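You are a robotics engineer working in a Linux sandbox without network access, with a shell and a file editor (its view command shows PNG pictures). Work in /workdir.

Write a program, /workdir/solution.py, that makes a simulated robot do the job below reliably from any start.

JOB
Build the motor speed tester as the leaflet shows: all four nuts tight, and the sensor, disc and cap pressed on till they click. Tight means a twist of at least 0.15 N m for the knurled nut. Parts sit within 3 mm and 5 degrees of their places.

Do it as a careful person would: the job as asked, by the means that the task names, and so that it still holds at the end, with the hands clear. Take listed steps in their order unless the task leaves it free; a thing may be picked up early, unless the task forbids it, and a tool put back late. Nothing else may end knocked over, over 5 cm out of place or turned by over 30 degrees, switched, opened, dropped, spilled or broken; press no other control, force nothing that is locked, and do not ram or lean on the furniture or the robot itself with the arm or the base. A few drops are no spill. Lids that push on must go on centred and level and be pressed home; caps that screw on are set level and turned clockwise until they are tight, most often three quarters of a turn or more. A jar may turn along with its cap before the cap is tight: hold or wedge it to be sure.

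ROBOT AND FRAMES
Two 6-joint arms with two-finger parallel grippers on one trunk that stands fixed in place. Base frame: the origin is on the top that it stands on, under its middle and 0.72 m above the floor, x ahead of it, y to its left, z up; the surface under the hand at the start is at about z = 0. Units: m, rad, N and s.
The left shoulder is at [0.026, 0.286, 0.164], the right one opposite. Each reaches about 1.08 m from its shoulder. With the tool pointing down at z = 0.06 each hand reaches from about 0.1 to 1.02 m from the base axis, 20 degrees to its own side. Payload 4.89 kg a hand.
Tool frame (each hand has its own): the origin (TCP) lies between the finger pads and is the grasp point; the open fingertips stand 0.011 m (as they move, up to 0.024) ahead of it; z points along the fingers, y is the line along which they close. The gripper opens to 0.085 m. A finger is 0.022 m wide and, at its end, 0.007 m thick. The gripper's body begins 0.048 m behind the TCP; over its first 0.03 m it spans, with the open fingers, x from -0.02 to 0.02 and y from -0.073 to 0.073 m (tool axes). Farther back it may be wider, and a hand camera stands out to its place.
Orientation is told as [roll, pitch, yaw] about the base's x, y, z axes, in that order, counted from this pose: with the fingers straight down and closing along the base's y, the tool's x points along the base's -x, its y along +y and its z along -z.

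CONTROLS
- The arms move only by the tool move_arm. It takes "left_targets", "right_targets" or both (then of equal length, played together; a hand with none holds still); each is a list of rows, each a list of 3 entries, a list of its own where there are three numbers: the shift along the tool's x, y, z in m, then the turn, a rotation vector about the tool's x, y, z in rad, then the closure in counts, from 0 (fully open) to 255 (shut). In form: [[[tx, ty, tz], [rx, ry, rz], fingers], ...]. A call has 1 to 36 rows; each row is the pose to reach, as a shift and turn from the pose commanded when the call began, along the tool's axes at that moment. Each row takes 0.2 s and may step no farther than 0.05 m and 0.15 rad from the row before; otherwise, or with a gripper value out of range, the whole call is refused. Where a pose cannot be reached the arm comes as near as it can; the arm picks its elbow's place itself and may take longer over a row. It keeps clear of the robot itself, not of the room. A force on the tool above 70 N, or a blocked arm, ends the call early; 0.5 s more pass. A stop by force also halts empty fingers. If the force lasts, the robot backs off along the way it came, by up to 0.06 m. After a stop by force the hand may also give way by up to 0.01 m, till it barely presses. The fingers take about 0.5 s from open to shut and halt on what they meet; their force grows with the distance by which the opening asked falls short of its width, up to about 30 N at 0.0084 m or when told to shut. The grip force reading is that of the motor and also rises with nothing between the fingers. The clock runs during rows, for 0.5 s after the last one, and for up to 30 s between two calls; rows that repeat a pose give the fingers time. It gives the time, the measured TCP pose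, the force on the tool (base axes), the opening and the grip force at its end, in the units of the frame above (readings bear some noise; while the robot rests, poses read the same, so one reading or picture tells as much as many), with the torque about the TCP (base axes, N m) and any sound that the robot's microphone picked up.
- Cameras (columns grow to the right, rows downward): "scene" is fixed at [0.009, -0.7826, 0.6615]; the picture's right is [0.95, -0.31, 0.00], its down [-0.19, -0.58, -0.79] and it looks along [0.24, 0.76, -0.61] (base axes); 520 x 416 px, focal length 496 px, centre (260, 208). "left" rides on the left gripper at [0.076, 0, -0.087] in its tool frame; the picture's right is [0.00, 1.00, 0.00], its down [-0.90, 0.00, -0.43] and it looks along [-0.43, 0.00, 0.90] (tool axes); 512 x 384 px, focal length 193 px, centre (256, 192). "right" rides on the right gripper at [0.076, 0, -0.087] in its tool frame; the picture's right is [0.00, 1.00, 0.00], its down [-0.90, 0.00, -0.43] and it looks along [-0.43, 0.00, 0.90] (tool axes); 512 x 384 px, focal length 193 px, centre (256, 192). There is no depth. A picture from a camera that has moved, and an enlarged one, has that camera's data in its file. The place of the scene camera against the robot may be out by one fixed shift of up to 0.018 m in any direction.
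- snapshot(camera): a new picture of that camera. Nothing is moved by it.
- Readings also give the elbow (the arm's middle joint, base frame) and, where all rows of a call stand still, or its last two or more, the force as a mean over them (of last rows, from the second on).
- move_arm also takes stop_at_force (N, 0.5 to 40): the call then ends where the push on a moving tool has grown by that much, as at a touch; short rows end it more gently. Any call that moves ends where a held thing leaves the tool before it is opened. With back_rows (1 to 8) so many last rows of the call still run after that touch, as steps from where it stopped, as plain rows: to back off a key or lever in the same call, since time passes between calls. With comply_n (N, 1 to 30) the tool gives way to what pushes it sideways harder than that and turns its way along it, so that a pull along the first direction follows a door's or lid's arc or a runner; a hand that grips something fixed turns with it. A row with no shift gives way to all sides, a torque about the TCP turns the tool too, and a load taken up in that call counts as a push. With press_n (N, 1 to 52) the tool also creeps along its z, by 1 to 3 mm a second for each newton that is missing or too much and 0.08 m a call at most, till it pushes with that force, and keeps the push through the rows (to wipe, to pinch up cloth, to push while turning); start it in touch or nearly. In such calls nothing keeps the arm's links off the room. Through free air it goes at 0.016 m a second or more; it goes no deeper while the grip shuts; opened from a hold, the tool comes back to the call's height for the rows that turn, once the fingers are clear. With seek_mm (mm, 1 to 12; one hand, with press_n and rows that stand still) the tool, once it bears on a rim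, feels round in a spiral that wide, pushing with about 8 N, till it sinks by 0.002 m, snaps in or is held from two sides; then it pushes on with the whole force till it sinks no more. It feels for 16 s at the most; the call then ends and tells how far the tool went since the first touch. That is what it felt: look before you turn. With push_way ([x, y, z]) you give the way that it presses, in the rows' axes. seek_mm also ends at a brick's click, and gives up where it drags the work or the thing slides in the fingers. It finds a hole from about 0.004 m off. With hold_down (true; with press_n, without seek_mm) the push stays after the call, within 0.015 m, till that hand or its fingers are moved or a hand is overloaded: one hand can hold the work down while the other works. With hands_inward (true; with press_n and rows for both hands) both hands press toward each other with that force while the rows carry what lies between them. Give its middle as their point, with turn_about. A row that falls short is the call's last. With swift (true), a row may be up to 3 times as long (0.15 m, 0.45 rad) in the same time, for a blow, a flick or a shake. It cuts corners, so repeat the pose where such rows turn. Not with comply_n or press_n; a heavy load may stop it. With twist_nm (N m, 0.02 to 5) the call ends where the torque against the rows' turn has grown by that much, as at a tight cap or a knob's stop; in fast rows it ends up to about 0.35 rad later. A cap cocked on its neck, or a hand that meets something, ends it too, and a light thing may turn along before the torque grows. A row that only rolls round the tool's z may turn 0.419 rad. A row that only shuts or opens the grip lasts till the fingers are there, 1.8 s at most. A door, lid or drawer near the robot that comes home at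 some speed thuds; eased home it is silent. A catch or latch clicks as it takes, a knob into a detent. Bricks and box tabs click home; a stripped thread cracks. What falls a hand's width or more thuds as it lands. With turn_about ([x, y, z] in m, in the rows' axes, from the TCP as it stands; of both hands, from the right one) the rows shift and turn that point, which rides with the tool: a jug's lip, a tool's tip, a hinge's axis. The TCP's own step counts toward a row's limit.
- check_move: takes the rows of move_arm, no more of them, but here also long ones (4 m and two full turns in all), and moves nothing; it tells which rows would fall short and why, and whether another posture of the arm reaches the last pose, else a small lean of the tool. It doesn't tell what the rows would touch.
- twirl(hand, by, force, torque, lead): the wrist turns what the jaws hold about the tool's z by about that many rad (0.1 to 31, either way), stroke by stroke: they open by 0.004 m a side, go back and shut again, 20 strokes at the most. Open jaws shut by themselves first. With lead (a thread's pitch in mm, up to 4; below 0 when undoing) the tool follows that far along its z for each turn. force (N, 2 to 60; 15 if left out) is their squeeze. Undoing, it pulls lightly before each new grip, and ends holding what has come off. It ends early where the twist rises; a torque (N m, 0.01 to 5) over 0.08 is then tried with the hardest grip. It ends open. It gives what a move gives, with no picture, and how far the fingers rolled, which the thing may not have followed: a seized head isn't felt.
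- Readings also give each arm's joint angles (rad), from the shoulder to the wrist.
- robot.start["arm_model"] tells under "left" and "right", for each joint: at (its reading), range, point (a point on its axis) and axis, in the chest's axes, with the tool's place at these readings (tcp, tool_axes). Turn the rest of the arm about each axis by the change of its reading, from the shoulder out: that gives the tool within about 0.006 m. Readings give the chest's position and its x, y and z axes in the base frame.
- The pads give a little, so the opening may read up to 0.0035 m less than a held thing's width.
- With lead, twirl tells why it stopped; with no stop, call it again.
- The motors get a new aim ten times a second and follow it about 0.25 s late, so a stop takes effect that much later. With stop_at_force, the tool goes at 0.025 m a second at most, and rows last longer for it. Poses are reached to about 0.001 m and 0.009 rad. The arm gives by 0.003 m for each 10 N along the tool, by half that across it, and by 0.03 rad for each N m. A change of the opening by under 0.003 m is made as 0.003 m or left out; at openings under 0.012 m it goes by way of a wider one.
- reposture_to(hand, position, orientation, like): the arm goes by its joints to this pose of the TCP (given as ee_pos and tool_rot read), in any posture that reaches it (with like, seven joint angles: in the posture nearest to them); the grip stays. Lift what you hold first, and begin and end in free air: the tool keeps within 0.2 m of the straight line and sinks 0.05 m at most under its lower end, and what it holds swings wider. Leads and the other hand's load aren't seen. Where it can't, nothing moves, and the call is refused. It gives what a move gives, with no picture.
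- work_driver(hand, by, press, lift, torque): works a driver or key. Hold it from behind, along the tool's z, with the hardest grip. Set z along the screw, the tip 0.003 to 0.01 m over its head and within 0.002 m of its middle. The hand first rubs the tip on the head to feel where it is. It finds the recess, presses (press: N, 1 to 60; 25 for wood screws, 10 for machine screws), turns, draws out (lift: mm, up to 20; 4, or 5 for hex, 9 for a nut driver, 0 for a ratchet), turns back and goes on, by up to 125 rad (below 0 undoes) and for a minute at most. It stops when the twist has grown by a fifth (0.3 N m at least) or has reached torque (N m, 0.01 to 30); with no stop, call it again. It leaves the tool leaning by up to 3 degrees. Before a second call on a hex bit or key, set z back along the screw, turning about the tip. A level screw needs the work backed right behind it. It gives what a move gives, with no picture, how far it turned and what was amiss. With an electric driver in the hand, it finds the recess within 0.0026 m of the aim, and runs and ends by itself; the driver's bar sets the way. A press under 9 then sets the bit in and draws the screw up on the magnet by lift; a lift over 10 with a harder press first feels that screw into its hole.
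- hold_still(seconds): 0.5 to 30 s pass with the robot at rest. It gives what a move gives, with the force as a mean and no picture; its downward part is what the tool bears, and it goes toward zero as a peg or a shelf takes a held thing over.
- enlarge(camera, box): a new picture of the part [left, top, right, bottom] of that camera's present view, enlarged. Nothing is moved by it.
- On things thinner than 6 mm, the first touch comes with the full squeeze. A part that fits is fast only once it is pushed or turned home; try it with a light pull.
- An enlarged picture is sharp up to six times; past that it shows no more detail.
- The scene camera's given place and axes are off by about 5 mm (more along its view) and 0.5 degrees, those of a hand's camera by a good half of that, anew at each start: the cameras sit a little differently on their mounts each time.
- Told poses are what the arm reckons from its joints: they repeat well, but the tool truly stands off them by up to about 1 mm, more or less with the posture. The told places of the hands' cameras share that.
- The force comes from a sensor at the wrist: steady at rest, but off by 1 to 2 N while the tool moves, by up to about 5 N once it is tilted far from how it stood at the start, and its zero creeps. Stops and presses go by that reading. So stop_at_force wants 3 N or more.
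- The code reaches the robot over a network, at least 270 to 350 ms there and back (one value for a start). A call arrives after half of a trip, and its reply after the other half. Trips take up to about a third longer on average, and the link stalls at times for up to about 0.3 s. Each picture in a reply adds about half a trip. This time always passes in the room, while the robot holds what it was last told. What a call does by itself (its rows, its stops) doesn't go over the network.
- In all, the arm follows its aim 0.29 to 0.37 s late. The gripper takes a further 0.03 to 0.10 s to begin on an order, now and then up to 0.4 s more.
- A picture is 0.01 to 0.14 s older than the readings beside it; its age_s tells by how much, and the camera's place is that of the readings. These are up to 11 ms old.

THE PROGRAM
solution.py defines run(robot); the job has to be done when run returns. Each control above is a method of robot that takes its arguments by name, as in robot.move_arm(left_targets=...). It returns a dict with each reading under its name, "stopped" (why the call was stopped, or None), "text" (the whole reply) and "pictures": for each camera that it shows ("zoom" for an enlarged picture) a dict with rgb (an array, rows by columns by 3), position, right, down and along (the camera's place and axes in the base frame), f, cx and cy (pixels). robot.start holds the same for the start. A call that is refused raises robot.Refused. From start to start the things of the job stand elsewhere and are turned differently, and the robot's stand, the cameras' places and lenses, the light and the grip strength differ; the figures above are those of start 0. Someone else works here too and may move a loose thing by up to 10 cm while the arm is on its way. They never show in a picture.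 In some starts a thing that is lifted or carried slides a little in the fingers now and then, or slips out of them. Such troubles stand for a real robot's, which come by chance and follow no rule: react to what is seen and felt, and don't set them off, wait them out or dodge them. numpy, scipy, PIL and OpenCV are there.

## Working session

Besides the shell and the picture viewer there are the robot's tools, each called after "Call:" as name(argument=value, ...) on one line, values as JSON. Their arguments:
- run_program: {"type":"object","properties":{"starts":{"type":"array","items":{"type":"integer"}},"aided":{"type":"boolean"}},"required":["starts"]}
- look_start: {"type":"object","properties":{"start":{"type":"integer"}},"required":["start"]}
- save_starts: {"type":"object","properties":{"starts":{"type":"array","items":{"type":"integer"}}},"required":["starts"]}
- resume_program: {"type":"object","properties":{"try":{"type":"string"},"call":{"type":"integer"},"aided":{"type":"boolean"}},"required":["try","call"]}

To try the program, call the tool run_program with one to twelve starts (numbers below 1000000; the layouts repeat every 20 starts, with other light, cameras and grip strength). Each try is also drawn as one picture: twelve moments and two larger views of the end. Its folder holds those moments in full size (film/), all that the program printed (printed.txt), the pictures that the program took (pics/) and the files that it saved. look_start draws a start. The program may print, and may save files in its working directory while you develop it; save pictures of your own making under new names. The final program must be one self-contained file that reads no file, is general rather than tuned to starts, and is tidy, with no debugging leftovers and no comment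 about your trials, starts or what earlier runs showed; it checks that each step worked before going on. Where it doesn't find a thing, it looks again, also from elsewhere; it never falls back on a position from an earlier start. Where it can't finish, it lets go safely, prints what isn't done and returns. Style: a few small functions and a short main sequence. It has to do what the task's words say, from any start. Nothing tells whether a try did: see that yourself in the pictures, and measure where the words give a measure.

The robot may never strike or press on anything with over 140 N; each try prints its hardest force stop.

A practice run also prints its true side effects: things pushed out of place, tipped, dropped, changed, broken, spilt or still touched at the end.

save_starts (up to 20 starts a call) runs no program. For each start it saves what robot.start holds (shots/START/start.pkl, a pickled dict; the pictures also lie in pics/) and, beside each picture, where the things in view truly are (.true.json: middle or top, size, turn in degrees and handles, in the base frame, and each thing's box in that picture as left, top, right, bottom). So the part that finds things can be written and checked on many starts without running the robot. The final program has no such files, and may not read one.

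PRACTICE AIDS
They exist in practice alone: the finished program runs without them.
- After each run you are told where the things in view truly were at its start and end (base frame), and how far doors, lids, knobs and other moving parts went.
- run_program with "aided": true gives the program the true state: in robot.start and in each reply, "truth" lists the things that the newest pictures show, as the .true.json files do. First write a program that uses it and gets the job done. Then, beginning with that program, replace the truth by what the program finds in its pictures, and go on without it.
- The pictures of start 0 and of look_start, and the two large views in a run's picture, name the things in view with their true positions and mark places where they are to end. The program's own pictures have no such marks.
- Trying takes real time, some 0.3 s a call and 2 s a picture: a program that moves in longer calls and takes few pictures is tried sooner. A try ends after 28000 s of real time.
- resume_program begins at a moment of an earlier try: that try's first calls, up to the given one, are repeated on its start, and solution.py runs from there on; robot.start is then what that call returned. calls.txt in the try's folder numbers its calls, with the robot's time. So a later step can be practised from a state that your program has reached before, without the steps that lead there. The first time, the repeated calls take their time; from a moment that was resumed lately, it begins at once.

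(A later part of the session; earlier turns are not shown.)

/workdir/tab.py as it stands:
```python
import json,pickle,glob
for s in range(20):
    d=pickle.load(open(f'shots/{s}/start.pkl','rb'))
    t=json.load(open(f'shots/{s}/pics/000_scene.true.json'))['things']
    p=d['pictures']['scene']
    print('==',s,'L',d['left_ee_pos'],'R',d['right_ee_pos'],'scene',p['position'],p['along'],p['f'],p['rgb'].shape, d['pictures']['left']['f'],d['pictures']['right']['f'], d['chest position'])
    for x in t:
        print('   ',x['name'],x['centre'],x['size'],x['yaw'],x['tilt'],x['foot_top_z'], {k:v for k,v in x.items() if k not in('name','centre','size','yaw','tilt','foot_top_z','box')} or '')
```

```bash
cd /workdir; python3 tab.py | tail -n +188 | cut -c1-170 | sed 's/\[0.022, 0.022, 0.014\]//; s/ 0 \[0.0, 0.014\]//' | grep -v "square post"
```

```text
== 11 L [0.5601, 0.0353, 0.2822] R [0.465, -0.4226, 0.2644] scene [0.047  0.6854 0.5382] [ 0.366  -0.7978 -0.4791] 525.8 (416, 520, 3) 193.0 193.0 [0.0, 0.0001, 0.1641]
    steel base [0.19, -0.117, 0.06] [0.2, 0.084, 0.12] -2.0 0 [0.0, 0.12] 
    top plate [0.411, -0.071, 0.015] [0.188, 0.074, 0.015] 81.0 5 [0.0, 0.031] 
    test motor [0.477, -0.27, 0.059] [0.04, 0.058, 0.118] 11.0 0 [0.0, 0.118] 
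    speed sensor [0.367, -0.287, 0.01] [0.022, 0.028, 0.02] 68.0 0 [0.0, 0.02] 
    striped disc [0.266, -0.27, 0.009] [0.092, 0.092, 0.018] -10.0 0 [0.0, 0.018] 
    shaft cap [0.564, -0.368, 0.01] [0.026, 0.026, 0.019] -116.0 0 [0.0, 0.019] 
    knurled nut [0.175, 0.206, 0.007]  -109.0 
    knurled nut [0.292, -0.014, 0.007]  -35.0 
    knurled nut [0.312, 0.177, 0.007]  -31.0 
    knurled nut [0.225, 0.014, 0.007]  149.0 
    speed tester leaflet [0.633, -0.085, 0.133] [0.42, 0.193, 0.265] -89.0 0 [0.0, 0.265] 
    relay [0.419, -0.462, 0.013] [0.024, 0.019, 0.025] -90.0 0 [0.0, 0.025] 
== 12 L [0.3098, 0.4678, 0.402] R [0.467, 0.0847, 0.3076] scene [0.1524 1.0975 0.6946] [ 0.1625 -0.7566 -0.6334] 488.6 (416, 520, 3) 193.0 193.0 [-0.0001, 0.0001, 0.164]
    steel base [0.365, 0.519, 0.06] [0.2, 0.084, 0.12] -85.0 0 [0.0, 0.12] 
    top plate [0.468, 0.485, 0.02] [0.188, 0.074, 0.015] -90.0 0 [0.012, 0.027] 
    test motor [0.236, 0.357, 0.059] [0.04, 0.058, 0.118] 161.0 0 [0.0, 0.118] 
    speed sensor [0.326, 0.333, 0.01] [0.022, 0.028, 0.02] 128.0 0 [0.0, 0.02] 
    striped disc [0.075, 0.293, 0.009] [0.092, 0.092, 0.018] 87.0 0 [0.0, 0.018] 
    shaft cap [0.389, 0.297, 0.01] [0.026, 0.026, 0.019] 149.0 0 [0.0, 0.019] 
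    knurled nut [0.25, 0.56, 0.007]  -100.0 
    knurled nut [0.226, 0.459, 0.007]  27.0 
    knurled nut [0.312, 0.688, 0.007]  119.0 
    knurled nut [0.197, 0.592, 0.007]  -129.0 
    fuse [0.455, 0.092, 0.016] [0.029, 0.009, 0.028] -90.0 0 [0.002, 0.03] 
    fuse [0.491, 0.092, 0.016] [0.029, 0.009, 0.028] -90.0 0 [0.002, 0.03] 
== 13 L [0.5564, 0.0723, 0.3647] R [0.5645, -0.386, 0.3612] scene [ 0.0142 -0.7832  0.6125] [ 0.5025  0.6866 -0.5254] 524.5 (416, 520, 3) 193.0 193.0 [0.0002, 0.0, 0.164]
    steel base [0.328, -0.113, 0.06] [0.2, 0.084, 0.12] -108.0 0 [0.0, 0.12] 
    top plate [0.458, -0.113, 0.02] [0.188, 0.074, 0.015] -94.0 0 [0.012, 0.027] 
    test motor [0.478, -0.255, 0.059] [0.04, 0.058, 0.118] -2.0 0 [0.0, 0.118] 
    speed sensor [0.538, -0.374, 0.01] [0.022, 0.028, 0.02] -138.0 0 [0.0, 0.02] 
    striped disc [0.337, -0.336, 0.009] [0.092, 0.092, 0.018] 129.0 0 [0.0, 0.018] 
    shaft cap [0.457, -0.394, 0.01] [0.026, 0.026, 0.019] -158.0 0 [0.0, 0.019] 
    knurled nut [0.398, 0.177, 0.007]  7.0 
    knurled nut [0.301, 0.062, 0.007]  -118.0 
    knurled nut [0.291, 0.115, 0.007]  25.0 
    knurled nut [0.34, 0.176, 0.007]  11.0 
    speed tester leaflet [0.626, -0.1, 0.133] [0.42, 0.193, 0.265] -90.0 0 [0.0, 0.265] 
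    fuse [0.491, -0.508, 0.016] [0.029, 0.009, 0.028] -90.0 0 [0.002, 0.03] 
== 14 L [0.2064, 0.9247, 0.2759] R [0.472, 0.05, 0.2461] scene [-0.0923  0.0536  0.8381] [ 0.4655  0.3686 -0.8046] 246.0 (416, 520, 3) 193.0 193.0 [-0.0001, -0.0, 0.1642]
    steel base [0.353, 0.487, 0.06] [0.2, 0.084, 0.12] 87.0 0 [0.0, 0.12] 
    top plate [0.465, 0.516, 0.02] [0.188, 0.074, 0.015] -87.0 0 [0.012, 0.027] 
    test motor [0.31, 0.202, 0.059] [0.04, 0.058, 0.118] 175.0 0 [0.0, 0.118] 
    speed sensor [0.13, 0.311, 0.01] [0.022, 0.028, 0.02] -84.0 0 [0.0, 0.02] 
    striped disc [0.284, 0.302, 0.009] [0.092, 0.092, 0.018] -98.0 0 [0.0, 0.018] 
    shaft cap [0.377, 0.237, 0.01] [0.026, 0.026, 0.019] -87.0 0 [0.0, 0.019] 
    knurled nut [0.243, 0.487, 0.007]  48.0 
    knurled nut [0.327, 0.732, 0.007]  62.0 
    knurled nut [0.568, 0.807, 0.007]  62.0 
    knurled nut [0.211, 0.555, 0.007]  33.0 
    fuse [0.455, 0.092, 0.016] [0.029, 0.009, 0.028] -90.0 0 [0.002, 0.03] 
    fuse [0.491, 0.092, 0.016] [0.029, 0.009, 0.028] -90.0 0 [0.002, 0.03] 
    fuse block [0.473, 0.092, 0.005] [0.048, 0.06, 0.009] -90.0 0 [0.0, 0.009] 
    relay [0.419, 0.138, 0.013] [0.024, 0.019, 0.025] -90.0 0 [0.0, 0.025] 
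== 15 L [0.387, -0.0264, 0.3655] R [0.518, -0.5503, 0.3106] scene [-0.0976 -0.0199  1.066 ] [ 0.4043 -0.243  -0.8817] 505.6 (416, 520, 3) 193.0 193.0 [0.0, -0.0, 0.164]
    steel base [0.338, -0.129, 0.06] [0.2, 0.084, 0.12] -67.0 0 [0.0, 0.12] 
    top plate [0.475, -0.114, 0.02] [0.188, 0.074, 0.015] -91.0 0 [0.012, 0.027] 
    test motor [0.136, -0.203, 0.059] [0.04, 0.058, 0.118] 158.0 0 [0.0, 0.118] 
    speed sensor [0.439, -0.368, 0.01] [0.022, 0.028, 0.02] -64.0 0 [0.0, 0.02] 
    striped disc [0.3, -0.313, 0.009] [0.092, 0.092, 0.018] -105.0 0 [0.0, 0.018] 
    shaft cap [0.198, -0.435, 0.01] [0.026, 0.026, 0.019] -68.0 0 [0.0, 0.019] 
    knurled nut [0.357, 0.187, 0.007]  177.0 
    knurled nut [0.177, -0.086, 0.007]  92.0 
    knurled nut [0.206, 0.101, 0.007]  120.0 
    knurled nut [0.229, -0.086, 0.007]  101.0 
    control board leaflet [0.626, -0.69, 0.133] [0.42, 0.193, 0.265] -90.0 0 [0.0, 0.265] 
    fuse [0.491, -0.508, 0.016] [0.029, 0.009, 0.028] -90.0 0 [0.002, 0.03] 
== 16 L [0.5588, -0.0483, 0.322] R [0.3836, -0.4837, 0.3484] scene [ 0.0238 -0.0431  0.9929] [ 0.2787 -0.135  -0.9508] 454.5 (416, 520, 3) 193.0 193.0 [-0.0, -0.0001, 0.1
    steel base [0.228, -0.086, 0.06] [0.2, 0.084, 0.12] 72.0 0 [0.0, 0.12] 
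    top plate [0.365, -0.1, 0.02] [0.188, 0.074, 0.015] -86.0 0 [0.012, 0.027] 
    test motor [0.374, -0.403, 0.059] [0.04, 0.058, 0.118] 120.0 0 [0.0, 0.118] 
    speed sensor [0.529, -0.33, 0.01] [0.022, 0.028, 0.02] -68.0 0 [0.0, 0.02] 
    striped disc [0.274, -0.286, 0.009] [0.092, 0.092, 0.018] -167.0 0 [0.0, 0.018] 
    shaft cap [0.157, -0.243, 0.01] [0.026, 0.026, 0.019] -32.0 0 [0.0, 0.019] 
    knurled nut [0.104, -0.022, 0.007]  -65.0 
    knurled nut [0.334, 0.196, 0.007]  72.0 
    knurled nut [0.085, -0.103, 0.007]  72.0 
    knurled nut [0.144, 0.076, 0.007]  -140.0 
    speed tester leaflet [0.534, -0.067, 0.133] [0.42, 0.193, 0.265] -90.0 0 [0.0, 0.265] 
    fuse [0.391, -0.508, 0.016] [0.029, 0.009, 0.028] -90.0 0 [0.002, 0.03] 
== 17 L [0.4745, 0.0143, 0.2844] R [0.4895, -0.4724, 0.2966] scene [ 0.1439 -0.1269  0.9847] [ 0.2107 -0.0622 -0.9756] 489.6 (416, 520, 3) 193.0 193.0 [0.0002, -0.0, 0.16
    steel base [0.313, -0.152, 0.06] [0.2, 0.084, 0.12] 174.0 0 [0.0, 0.12] 
    top plate [0.188, 0.037, 0.008] [0.188, 0.074, 0.015] -87.0 0 [0.0, 0.015] 
    test motor [0.406, -0.284, 0.059] [0.04, 0.058, 0.118] 95.0 0 [0.0, 0.118] 
    speed sensor [0.412, -0.36, 0.01] [0.022, 0.028, 0.02] 132.0 0 [0.0, 0.02] 
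    striped disc [0.246, -0.342, 0.009] [0.092, 0.092, 0.018] 142.0 0 [0.0, 0.018] 
    shaft cap [0.477, -0.337, 0.01] [0.026, 0.026, 0.019] -167.0 0 [0.0, 0.019] 
    knurled nut [0.216, 0.144, 0.007]  -176.0 
    knurled nut [0.156, -0.123, 0.007]  -9.0 
    knurled nut [0.188, 0.03, 0.007]  -106.0 
    knurled nut [0.318, -0.052, 0.007]  27.0 
    fuse [0.491, -0.508, 0.016] [0.029, 0.009, 0.028] -90.0 0 [0.002, 0.03] 
    fuse [0.455, -0.508, 0.016] [0.029, 0.009, 0.028] -90.0 0 [0.002, 0.03] 
== 18 L [0.4747, -0.0031, 0.3971] R [0.3988, -0.4594, 0.3591] scene [ 0.1327 -0.8253  0.6173] [ 0.2338  0.8074 -0.5417] 500.3 (416, 520, 3) 193.0 193.0 [0.0001, -0.0001, 
    steel base [0.351, -0.091, 0.06] [0.2, 0.084, 0.12] -95.0 0 [0.0, 0.12] 
    top plate [0.467, -0.145, 0.02] [0.188, 0.074, 0.015] -95.0 0 [0.012, 0.027] 
    test motor [0.372, -0.268, 0.059] [0.04, 0.058, 0.118] 171.0 0 [0.0, 0.118] 
    speed sensor [0.51, -0.36, 0.01] [0.022, 0.028, 0.02] 157.0 0 [0.0, 0.02] 
    striped disc [0.186, -0.302, 0.009] [0.092, 0.092, 0.018] 49.0 0 [0.0, 0.018] 
    shaft cap [0.447, -0.313, 0.01] [0.026, 0.026, 0.019] 26.0 0 [0.0, 0.019] 
    knurled nut [0.229, 0.123, 0.007]  -123.0 
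    knurled nut [0.265, 0.07, 0.007]  156.0 
    knurled nut [0.248, -0.193, 0.007]  134.0 
    knurled nut [0.249, -0.107, 0.007]  73.0 
    relay [0.419, -0.462, 0.013] [0.024, 0.019, 0.025] -90.0 0 [0.0, 0.025] 
    motor driver [0.367, -0.462, 0.012] [0.024, 0.022, 0.023] -90.0 0 [0.0, 0.023] 
== 19 L [0.4474, 0.467, 0.3024] R [0.3882, 0.0165, 0.3644] scene [-0.1191  1.1676  1.1568] [ 0.3466 -0.5429 -0.7649] 539.7 (416, 520, 3) 193.0 193.0 [0.0001, 0.0, 0.1639]
    steel base [0.341, 0.613, 0.06] [0.2, 0.084, 0.12] -100.0 0 [0.0, 0.12] 
    top plate [0.469, 0.609, 0.02] [0.188, 0.074, 0.015] -90.0 0 [0.012, 0.027] 
    test motor [0.23, 0.389, 0.059] [0.04, 0.058, 0.118] -152.0 0 [0.0, 0.118] 
    speed sensor [0.321, 0.424, 0.01] [0.022, 0.028, 0.02] -177.0 0 [0.0, 0.02] 
    striped disc [0.406, 0.411, 0.009] [0.092, 0.092, 0.018] 166.0 0 [0.0, 0.018] 
    shaft cap [0.365, 0.313, 0.01] [0.026, 0.026, 0.019] -84.0 0 [0.0, 0.019] 
    knurled nut [0.275, 0.749, 0.007]  166.0 
    knurled nut [0.232, 0.803, 0.007]  -16.0 
    knurled nut [0.235, 0.651, 0.007]  -18.0 
    knurled nut [0.191, 0.507, 0.007]  109.0 
    speed tester leaflet [0.637, 0.624, 0.133] [0.42, 0.193, 0.265] -91.0 0 [0.0, 0.265] 
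    plate rest [0.469, 0.609, 0.006] [0.122, 0.056, 0.012] -90.0 0 [0.0, 0.012] 
```

View /workdir/pics/m0.png

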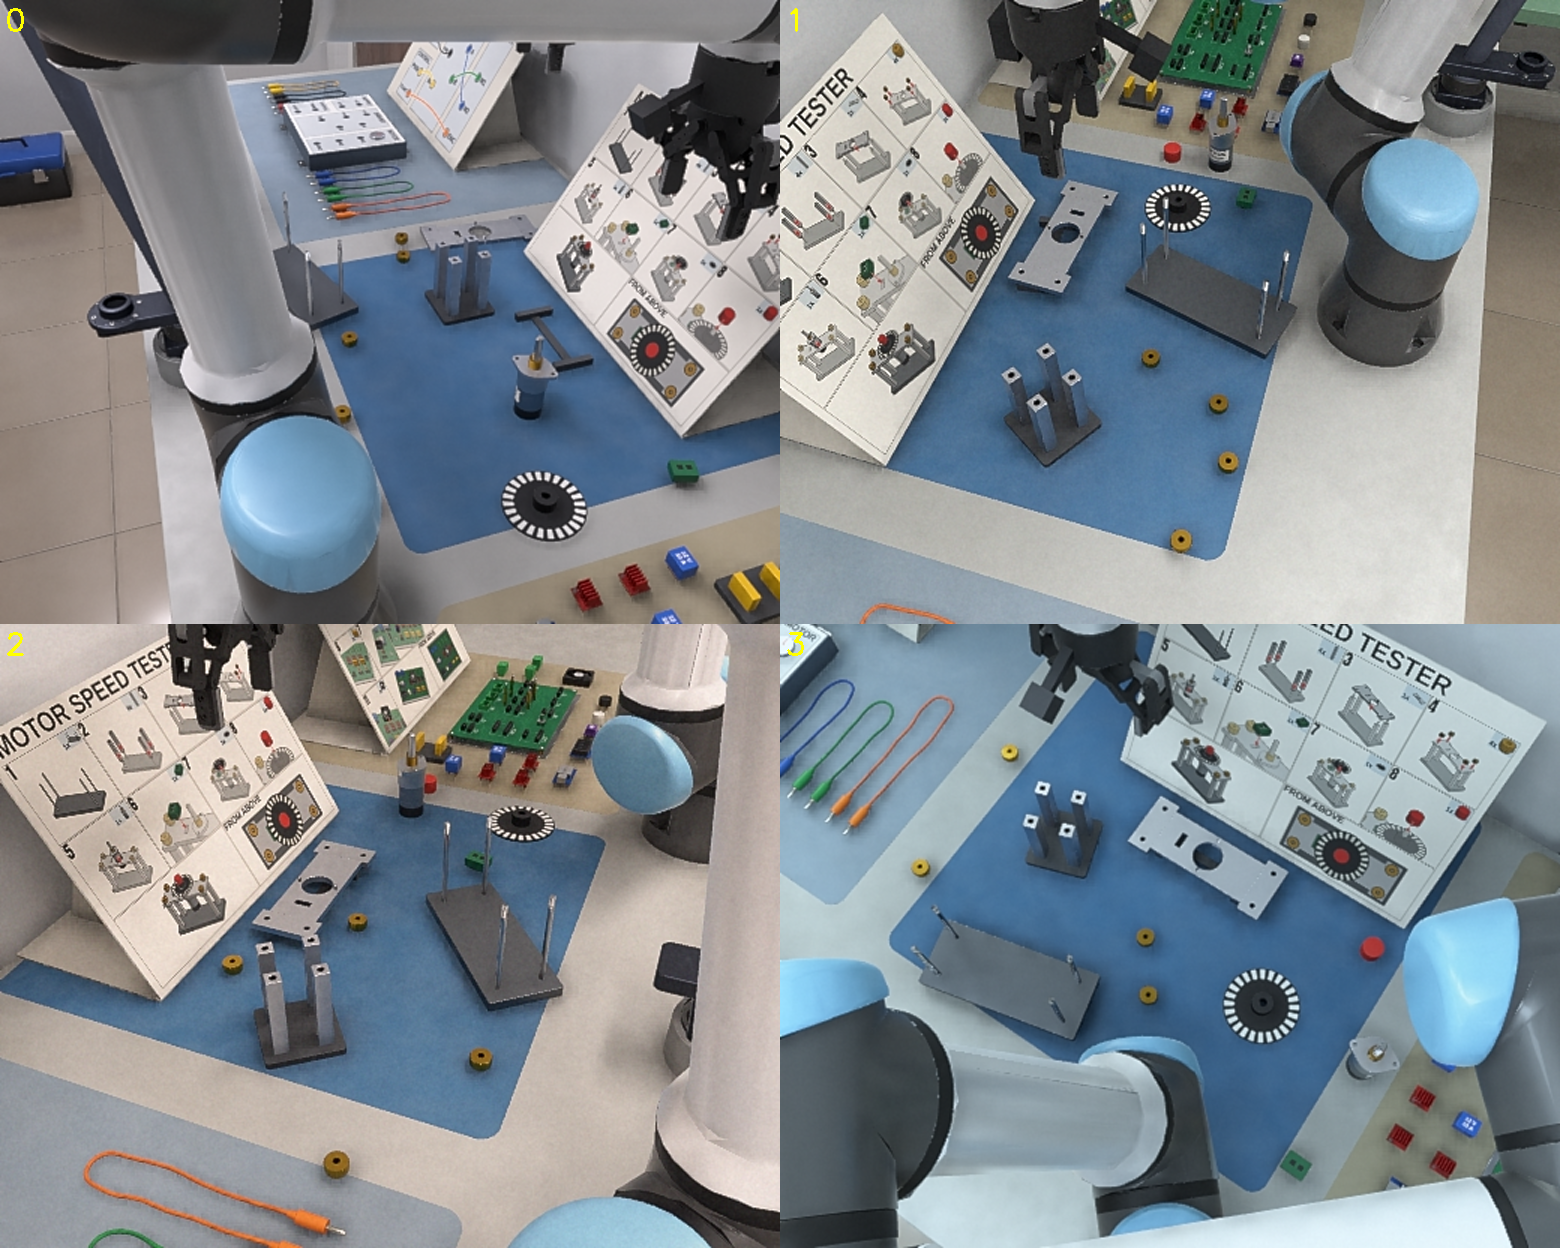

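View /workdir/pics/m4.png

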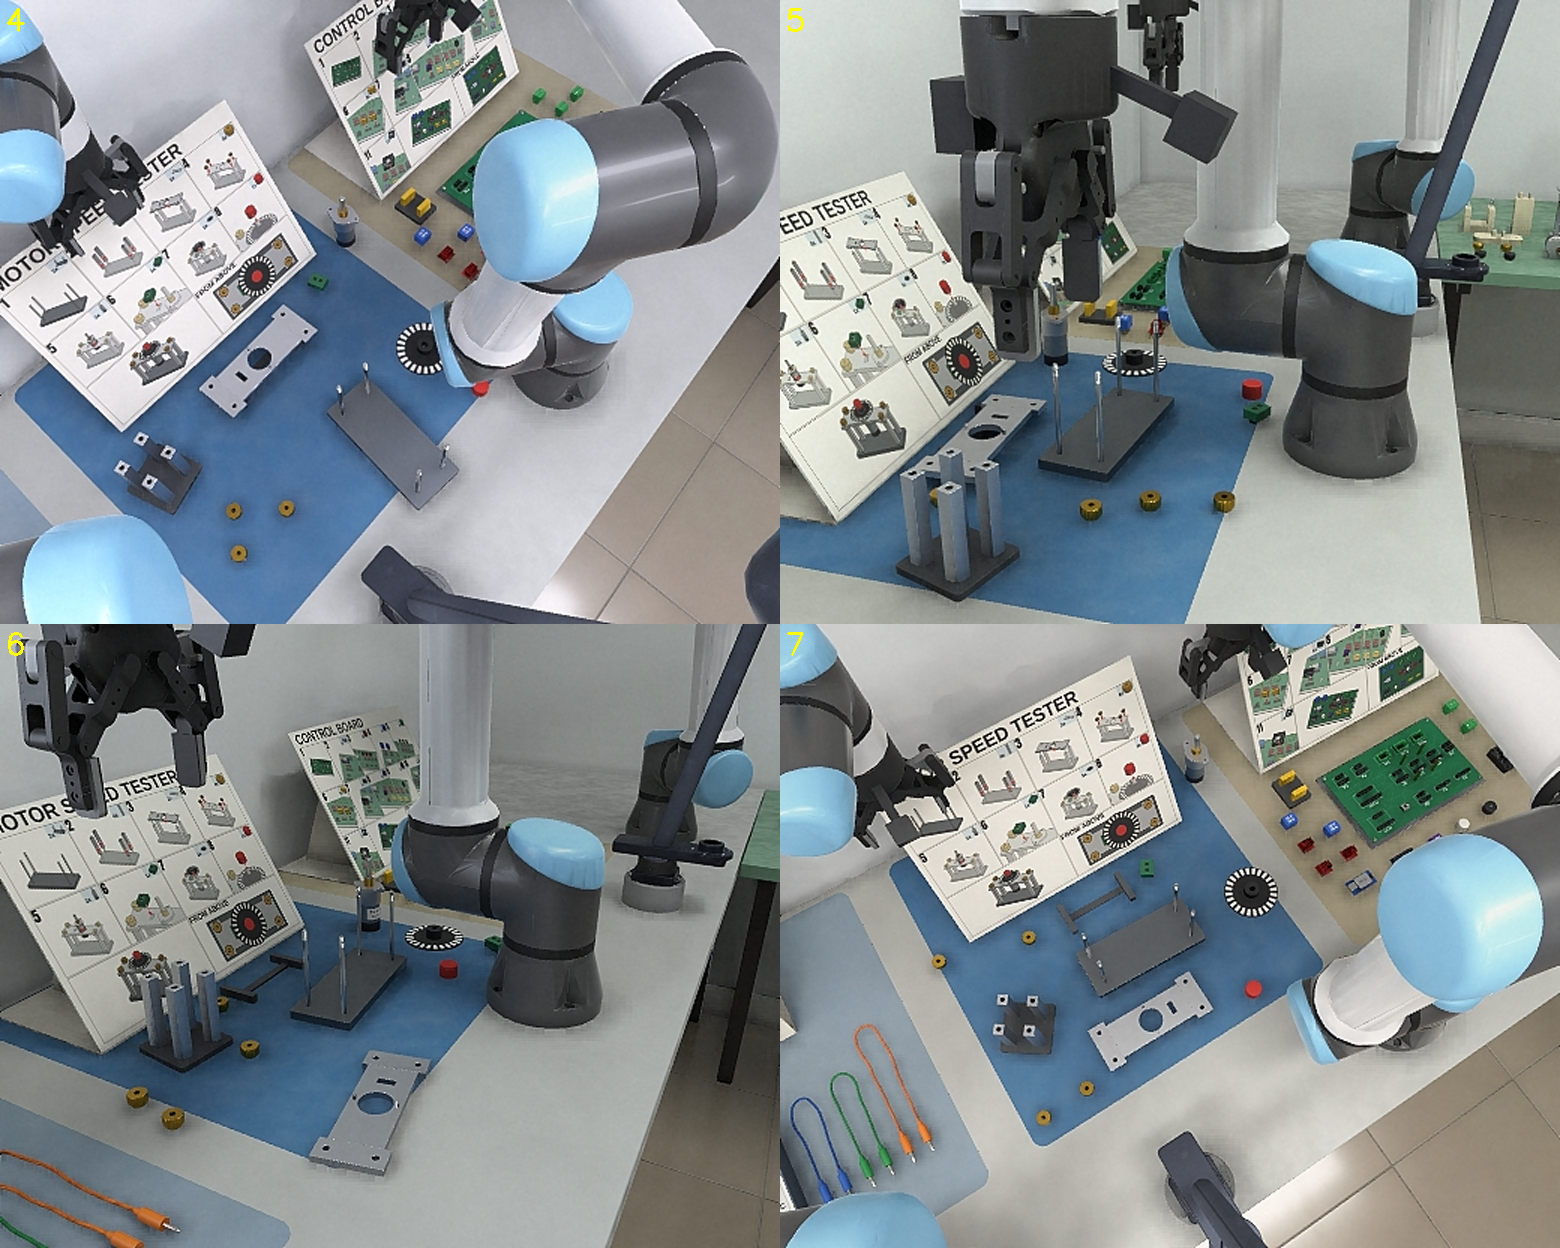

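View /workdir/pics/m8.png

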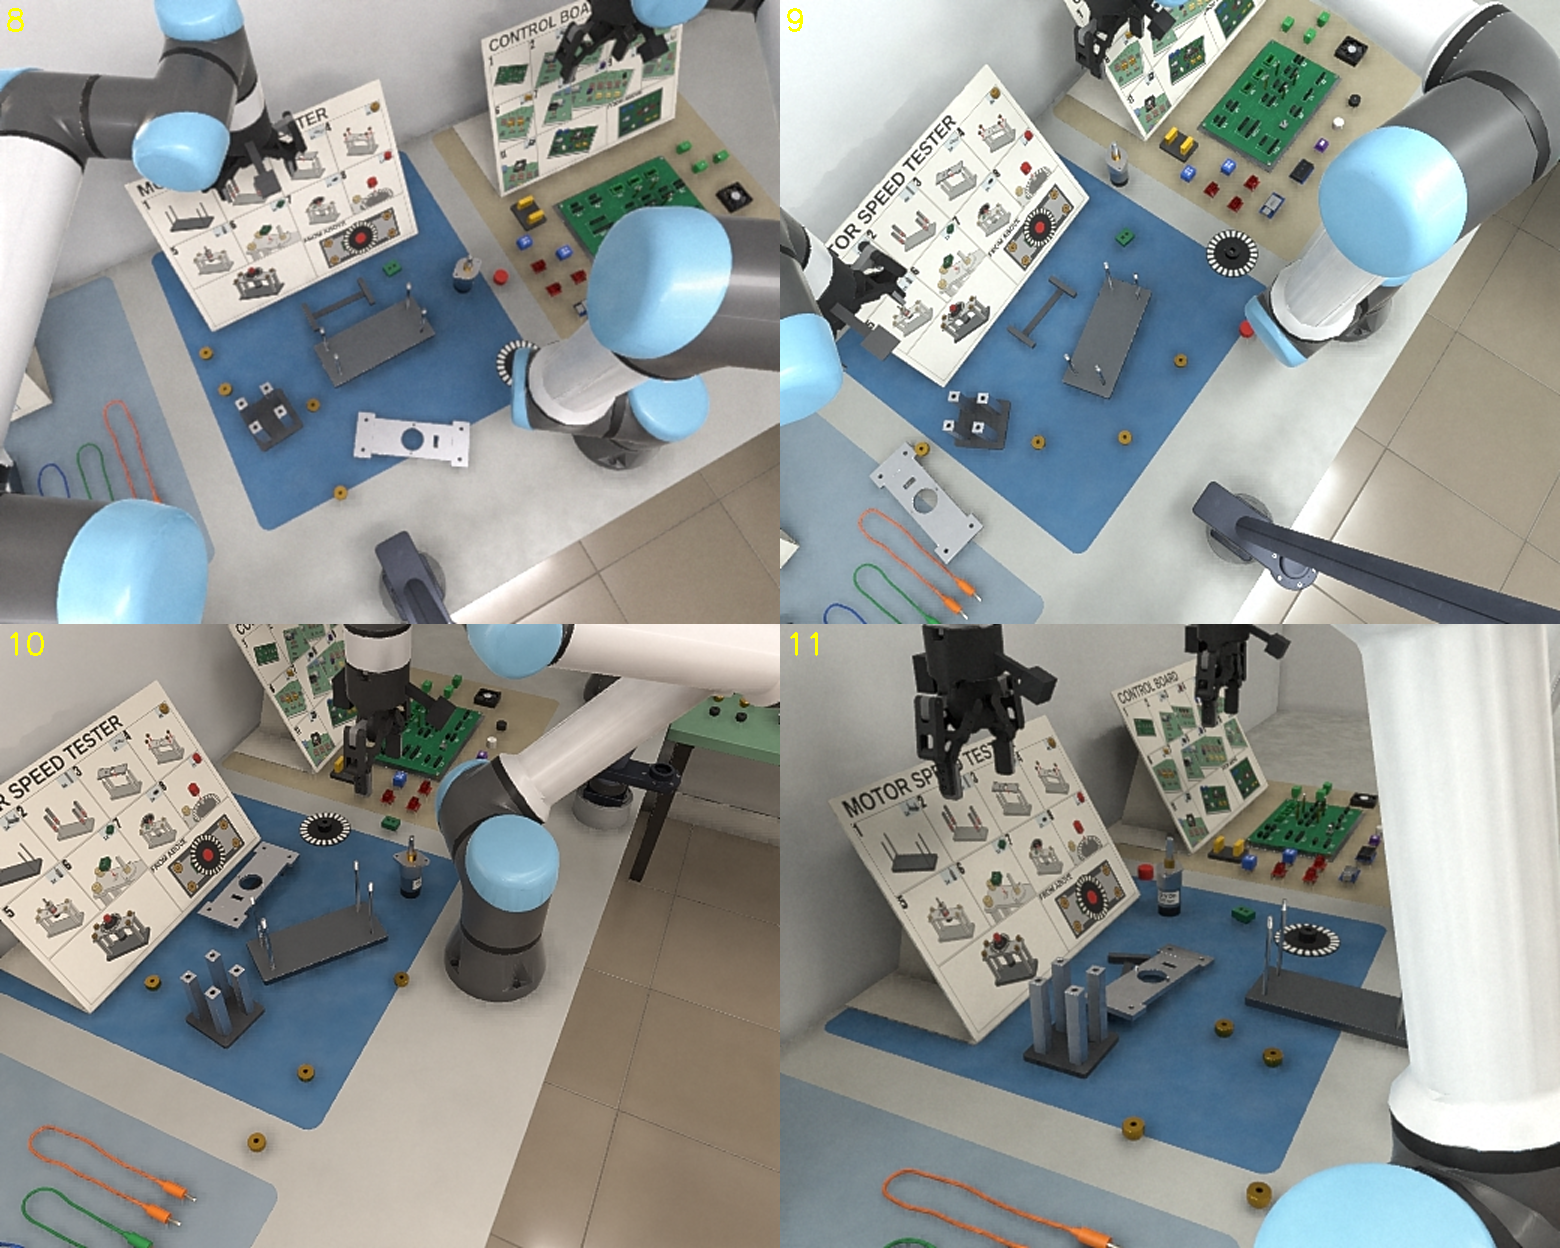

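View /workdir/pics/m12.png

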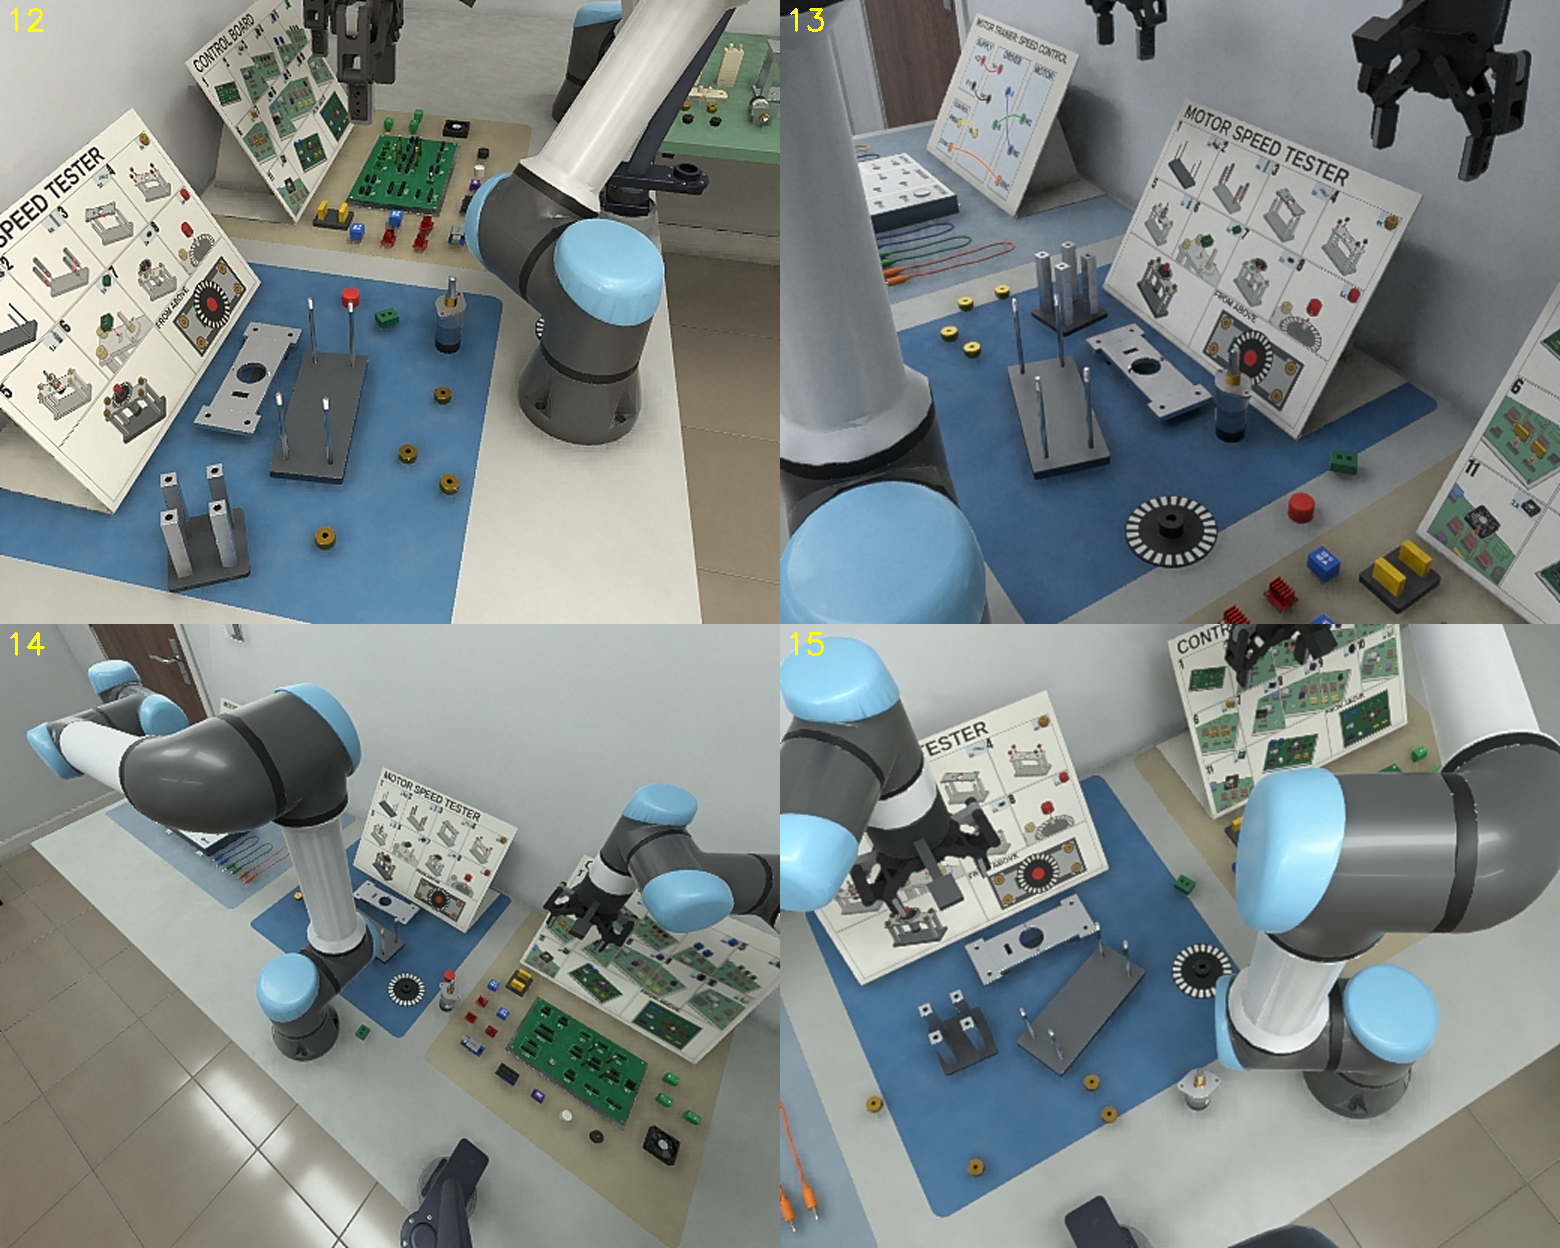

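View /workdir/pics/m16.png

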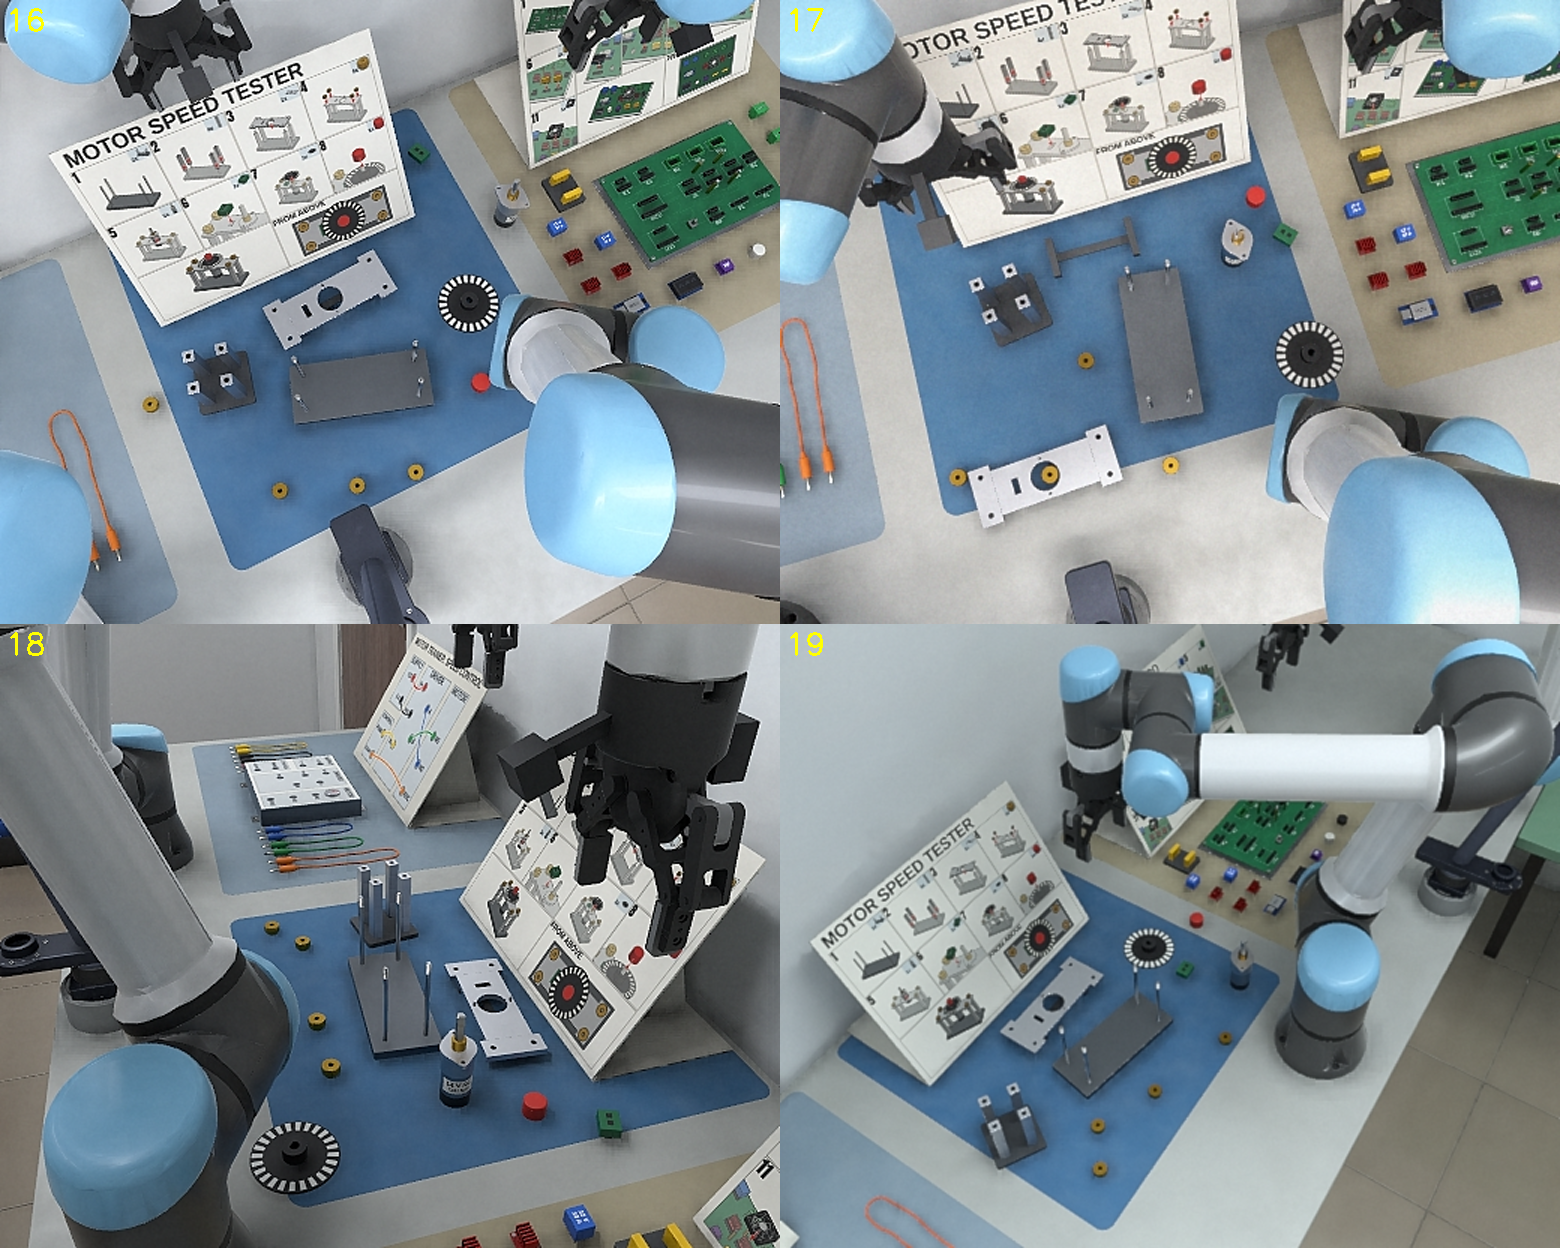

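```bash
cd /workdir; cat > lib0.py <<'E'
import numpy as np, cv2, pickle
from scipy.spatial.transform import Rotation as Rot
R0=np.diag([-1.,1,-1])
def rot(rpy): return Rot.from_euler('xyz',rpy).as_matrix()@R0
class Arm:
    def __init__(s,robot,h):
        s.robot=robot; s.h=h; s.r=robot.start; s.g=0
    @property
    def p(s): return np.array(s.r[s.h+'_ee_pos'])
    @property
    def R(s): return rot(s.r[s.h+'_tool_rot'])
    def rows(s,p,R,g,step=0.045,ang=0.14):
        d=s.R.T@(np.array(p)-s.p); w=Rot.from_matrix(s.R.T@R).as_rotvec()
        n=int(max(1,np.ceil(np.linalg.norm(d)/step),np.ceil(np.linalg.norm(w)/ang)))
        return [[list(d*k/n),list(w*k/n),g] for k in range(1,n+1)]
    def go(s,p,R=None,g=None,step=0.045,**kw):
        if R is None: R=s.R
        if g is not None: s.g=g
        while True:
            rows=s.rows(p,R,s.g,step)
            s.r=s.robot.move_arm(**{s.h+'_targets':rows[:36]},**kw)
            if len(rows)<=36 or s.r['stopped']: break
        return s.r
def save(name,pic):
    cv2.imwrite(name+'.png',pic['rgb'][:,:,::-1])
    pickle.dump(pic,open(name+'.pkl','wb'))
E
cat > main.py <<'E'
def run(robot):
    import time
    print(robot.start.get('truth'))
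    a=Arm(robot,'left')
    t=time.time()
    r=a.go([0.46,-0.096,0.33],rot([0,0,0]))
    print(r['text'], r.keys(), r['pictures'].keys(), time.time()-t)
    r=a.go([0.47,-0.096,0.30],rot([0,-0.2,0]))
    print(r['text'])
    r=robot.snapshot(camera='left'); print(r['text'],r.keys()); save('leaf',r['pictures']['left'])
    for i,b in enumerate([[100,0,256,117],[256,0,412,117],[100,100,256,217],[256,100,412,217]]):
        r=robot.enlarge(camera='left',box=b); print(r['text']); save(f'leaf{i}',r['pictures']['zoom'])
        print({k:(v.shape if k=='rgb' else v) for k,v in r['pictures']['zoom'].items()})
E
cat lib0.py main.py > solution.py
```

```text
(no output)
```

Call:
run_program(starts=[7], aided=true)

```text
start 7: the program ran to its end; ended at 6 s after 7 calls; force stops 0; side effects: none; picture: runs/003_start7/film.png
truly, at the start (base frame, m): steel base middle [0.362, -0.123, 0.06], turned -92.0 degrees; square post middle [0.336, 0.13, 0.053], turned -125.0 degrees; square post middle [0.373, 0.105, 0.053], turned -125.0 degrees; square post middle [0.311, 0.093, 0.053], turned -125.0 degrees; square post middle [0.348, 0.068, 0.053], turned -125.0 degrees; top plate middle [0.249, -0.072, 0.008], turned 89.0 degrees; test motor middle [0.594, -0.378, 0.059], turned -80.0 degrees; speed sensor middle [0.475, -0.204, 0.01], turned -121.0 degrees; striped disc middle [0.348, -0.334, 0.009], turned -97.0 degrees; shaft cap middle [0.203, -0.237, 0.01], turned 92.0 degrees; knurled nut middle [0.21, 0.067, 0.007], turned 176.0 degrees; knurled nut middle [0.473, 0.026, 0.007], turned 37.0 degrees; knurled nut middle [0.514, 0.17, 0.007], turned -8.0 degrees; knurled nut middle [0.207, 0.143, 0.007], turned -110.0 degrees; fuse middle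 [0.491, -0.508, 0.016], turned -90.0 degrees; speed tester leaflet middle [0.619, -0.096, 0.133], turned -89.0 degrees
truly, at the end (base frame, m): steel base middle [0.362, -0.123, 0.06], turned -92.0 degrees; square post middle [0.336, 0.13, 0.053], turned -125.0 degrees; square post middle [0.373, 0.105, 0.053], turned -125.0 degrees; square post middle [0.311, 0.093, 0.053], turned -125.0 degrees; square post middle [0.348, 0.068, 0.053], turned -125.0 degrees; top plate middle [0.249, -0.072, 0.008], turned 89.0 degrees; test motor middle [0.594, -0.378, 0.059], turned -80.0 degrees; speed sensor middle [0.475, -0.204, 0.01], turned -121.0 degrees; striped disc middle [0.348, -0.334, 0.009], turned -97.0 degrees; shaft cap middle [0.203, -0.237, 0.01], turned 92.0 degrees; knurled nut middle [0.21, 0.067, 0.007], turned 176.0 degrees; knurled nut middle [0.473, 0.026, 0.007], turned 37.0 degrees; knurled nut middle [0.514, 0.17, 0.007], turned -8.0 degrees; knurled nut middle [0.207, 0.143, 0.007], turned -110.0 degrees; speed tester leaflet middle [0.619, -0.096, 0.133], turned -89.0 degrees; plate rest middle [0.47, -0.1, 0.006], turned -90.0 degrees
eys(['stopped', 'text', 'time', 'left_ee_pos', 'left_tool_rot', 'left_force', 'left_wrist_torque', 'left_opening', 'left_grip_force', 'left_joint angles', 'left_elbow', 'right_ee_pos', 'right_tool_rot', 'right_force', 'right_wrist_torque', 'right_opening', 'right_grip_force', 'right_joint angles', 'right_elbow', "left joints allow a turn about the tool's z of", 'chest position', 'chest axes', 'truth', 'pictures']) dict_keys([]) 2.0303914546966553
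time: 3.1
left_ee_pos: [0.4712, -0.0955, 0.3008]
left_tool_rot: [-0.002, -0.199, -0.004]
left_force: [0.6, 0.3, 0.4]
left_wrist_torque: [-0.04, 0.06, 0.02]
left_opening: 0.0851
left_grip_force: 0.1
left_joint angles: [0.742, 0.305, 0.0, 1.382, 1.836, 1.703, 0.728]
left_elbow: [0.1501, 0.3281, 0.569]
right_ee_pos: [0.5479, -0.3879, 0.2959]
right_tool_rot: [0.0, 0.002, 0.007]
right_force: [0.1, -0.1, 0.1]
right_wrist_torque: [0.01, 0.0, -0.01]
right_opening: 0.0851
right_grip_force: 0.1
right_joint angles: [-0.211, -0.042, 0.0, 1.744, 1.698, 1.571, -0.218]
right_elbow: [0.044, -0.409, 0.5889]
left joints allow a turn about the tool's z of: [3.665, -2.269]
chest position: [-0.0001, -0.0, 0.1638]
chest axes: [[1.0, 0.0, 0.0], [0.0, 1.0, 0.0], [0.0, 0.0, 1.0]]
taken dict_keys(['stopped', 'text', 'taken', 'truth', 'pictures'])
3.28 times; it has an f, cx and cy of its own
{'position': array([ 0.379 , -0.0956,  0.3699]), 'right': array([ 0.0046,  1.    , -0.0019]), 'down': array([ 0.7999, -0.0026,  0.6002]), 'along': array([ 0.6002, -0.0044, -0.7999]), 'f': 633.3, 'cx': 512.0, 'cy': 630.2, 'age_s': 0.019, 'rgb': (384, 512, 3)}
3.28 times; it has an f, cx and cy of its own
{'position': array([ 0.3791, -0.0956,  0.3699]), 'right': array([ 0.0046,  1.    , -0.0019]), 'down': array([ 0.8   , -0.0026,  0.6   ]), 'along': array([ 0.6   , -0.0043, -0.8   ]), 'f': 633.3, 'cx': 0.0, 'cy': 630.2, 'age_s': 0.028, 'rgb': (384, 512, 3)}
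3.28 times; it has an f, cx and cy of its own
{'position': array([ 0.3791, -0.0956,  0.3698]), 'right': array([ 0.0046,  1.    , -0.0019]), 'down': array([ 0.8   , -0.0026,  0.6   ]), 'along': array([ 0.6   , -0.0043, -0.8   ]), 'f': 633.3, 'cx': 512.0, 'cy': 301.9, 'age_s': 0.036, 'rgb': (384, 512, 3)}
3.28 times; it has an f, cx and cy of its own
{'position': array([ 0.3791, -0.0956,  0.3698]), 'right': array([ 0.0046,  1.    , -0.0019]), 'down': array([ 0.8   , -0.0026,  0.6   ]), 'along': array([ 0.6   , -0.0043, -0.8001]), 'f': 633.3, 'cx': 0.0, 'cy': 301.9, 'age_s': 0.022, 'rgb': (384, 512, 3)}
```

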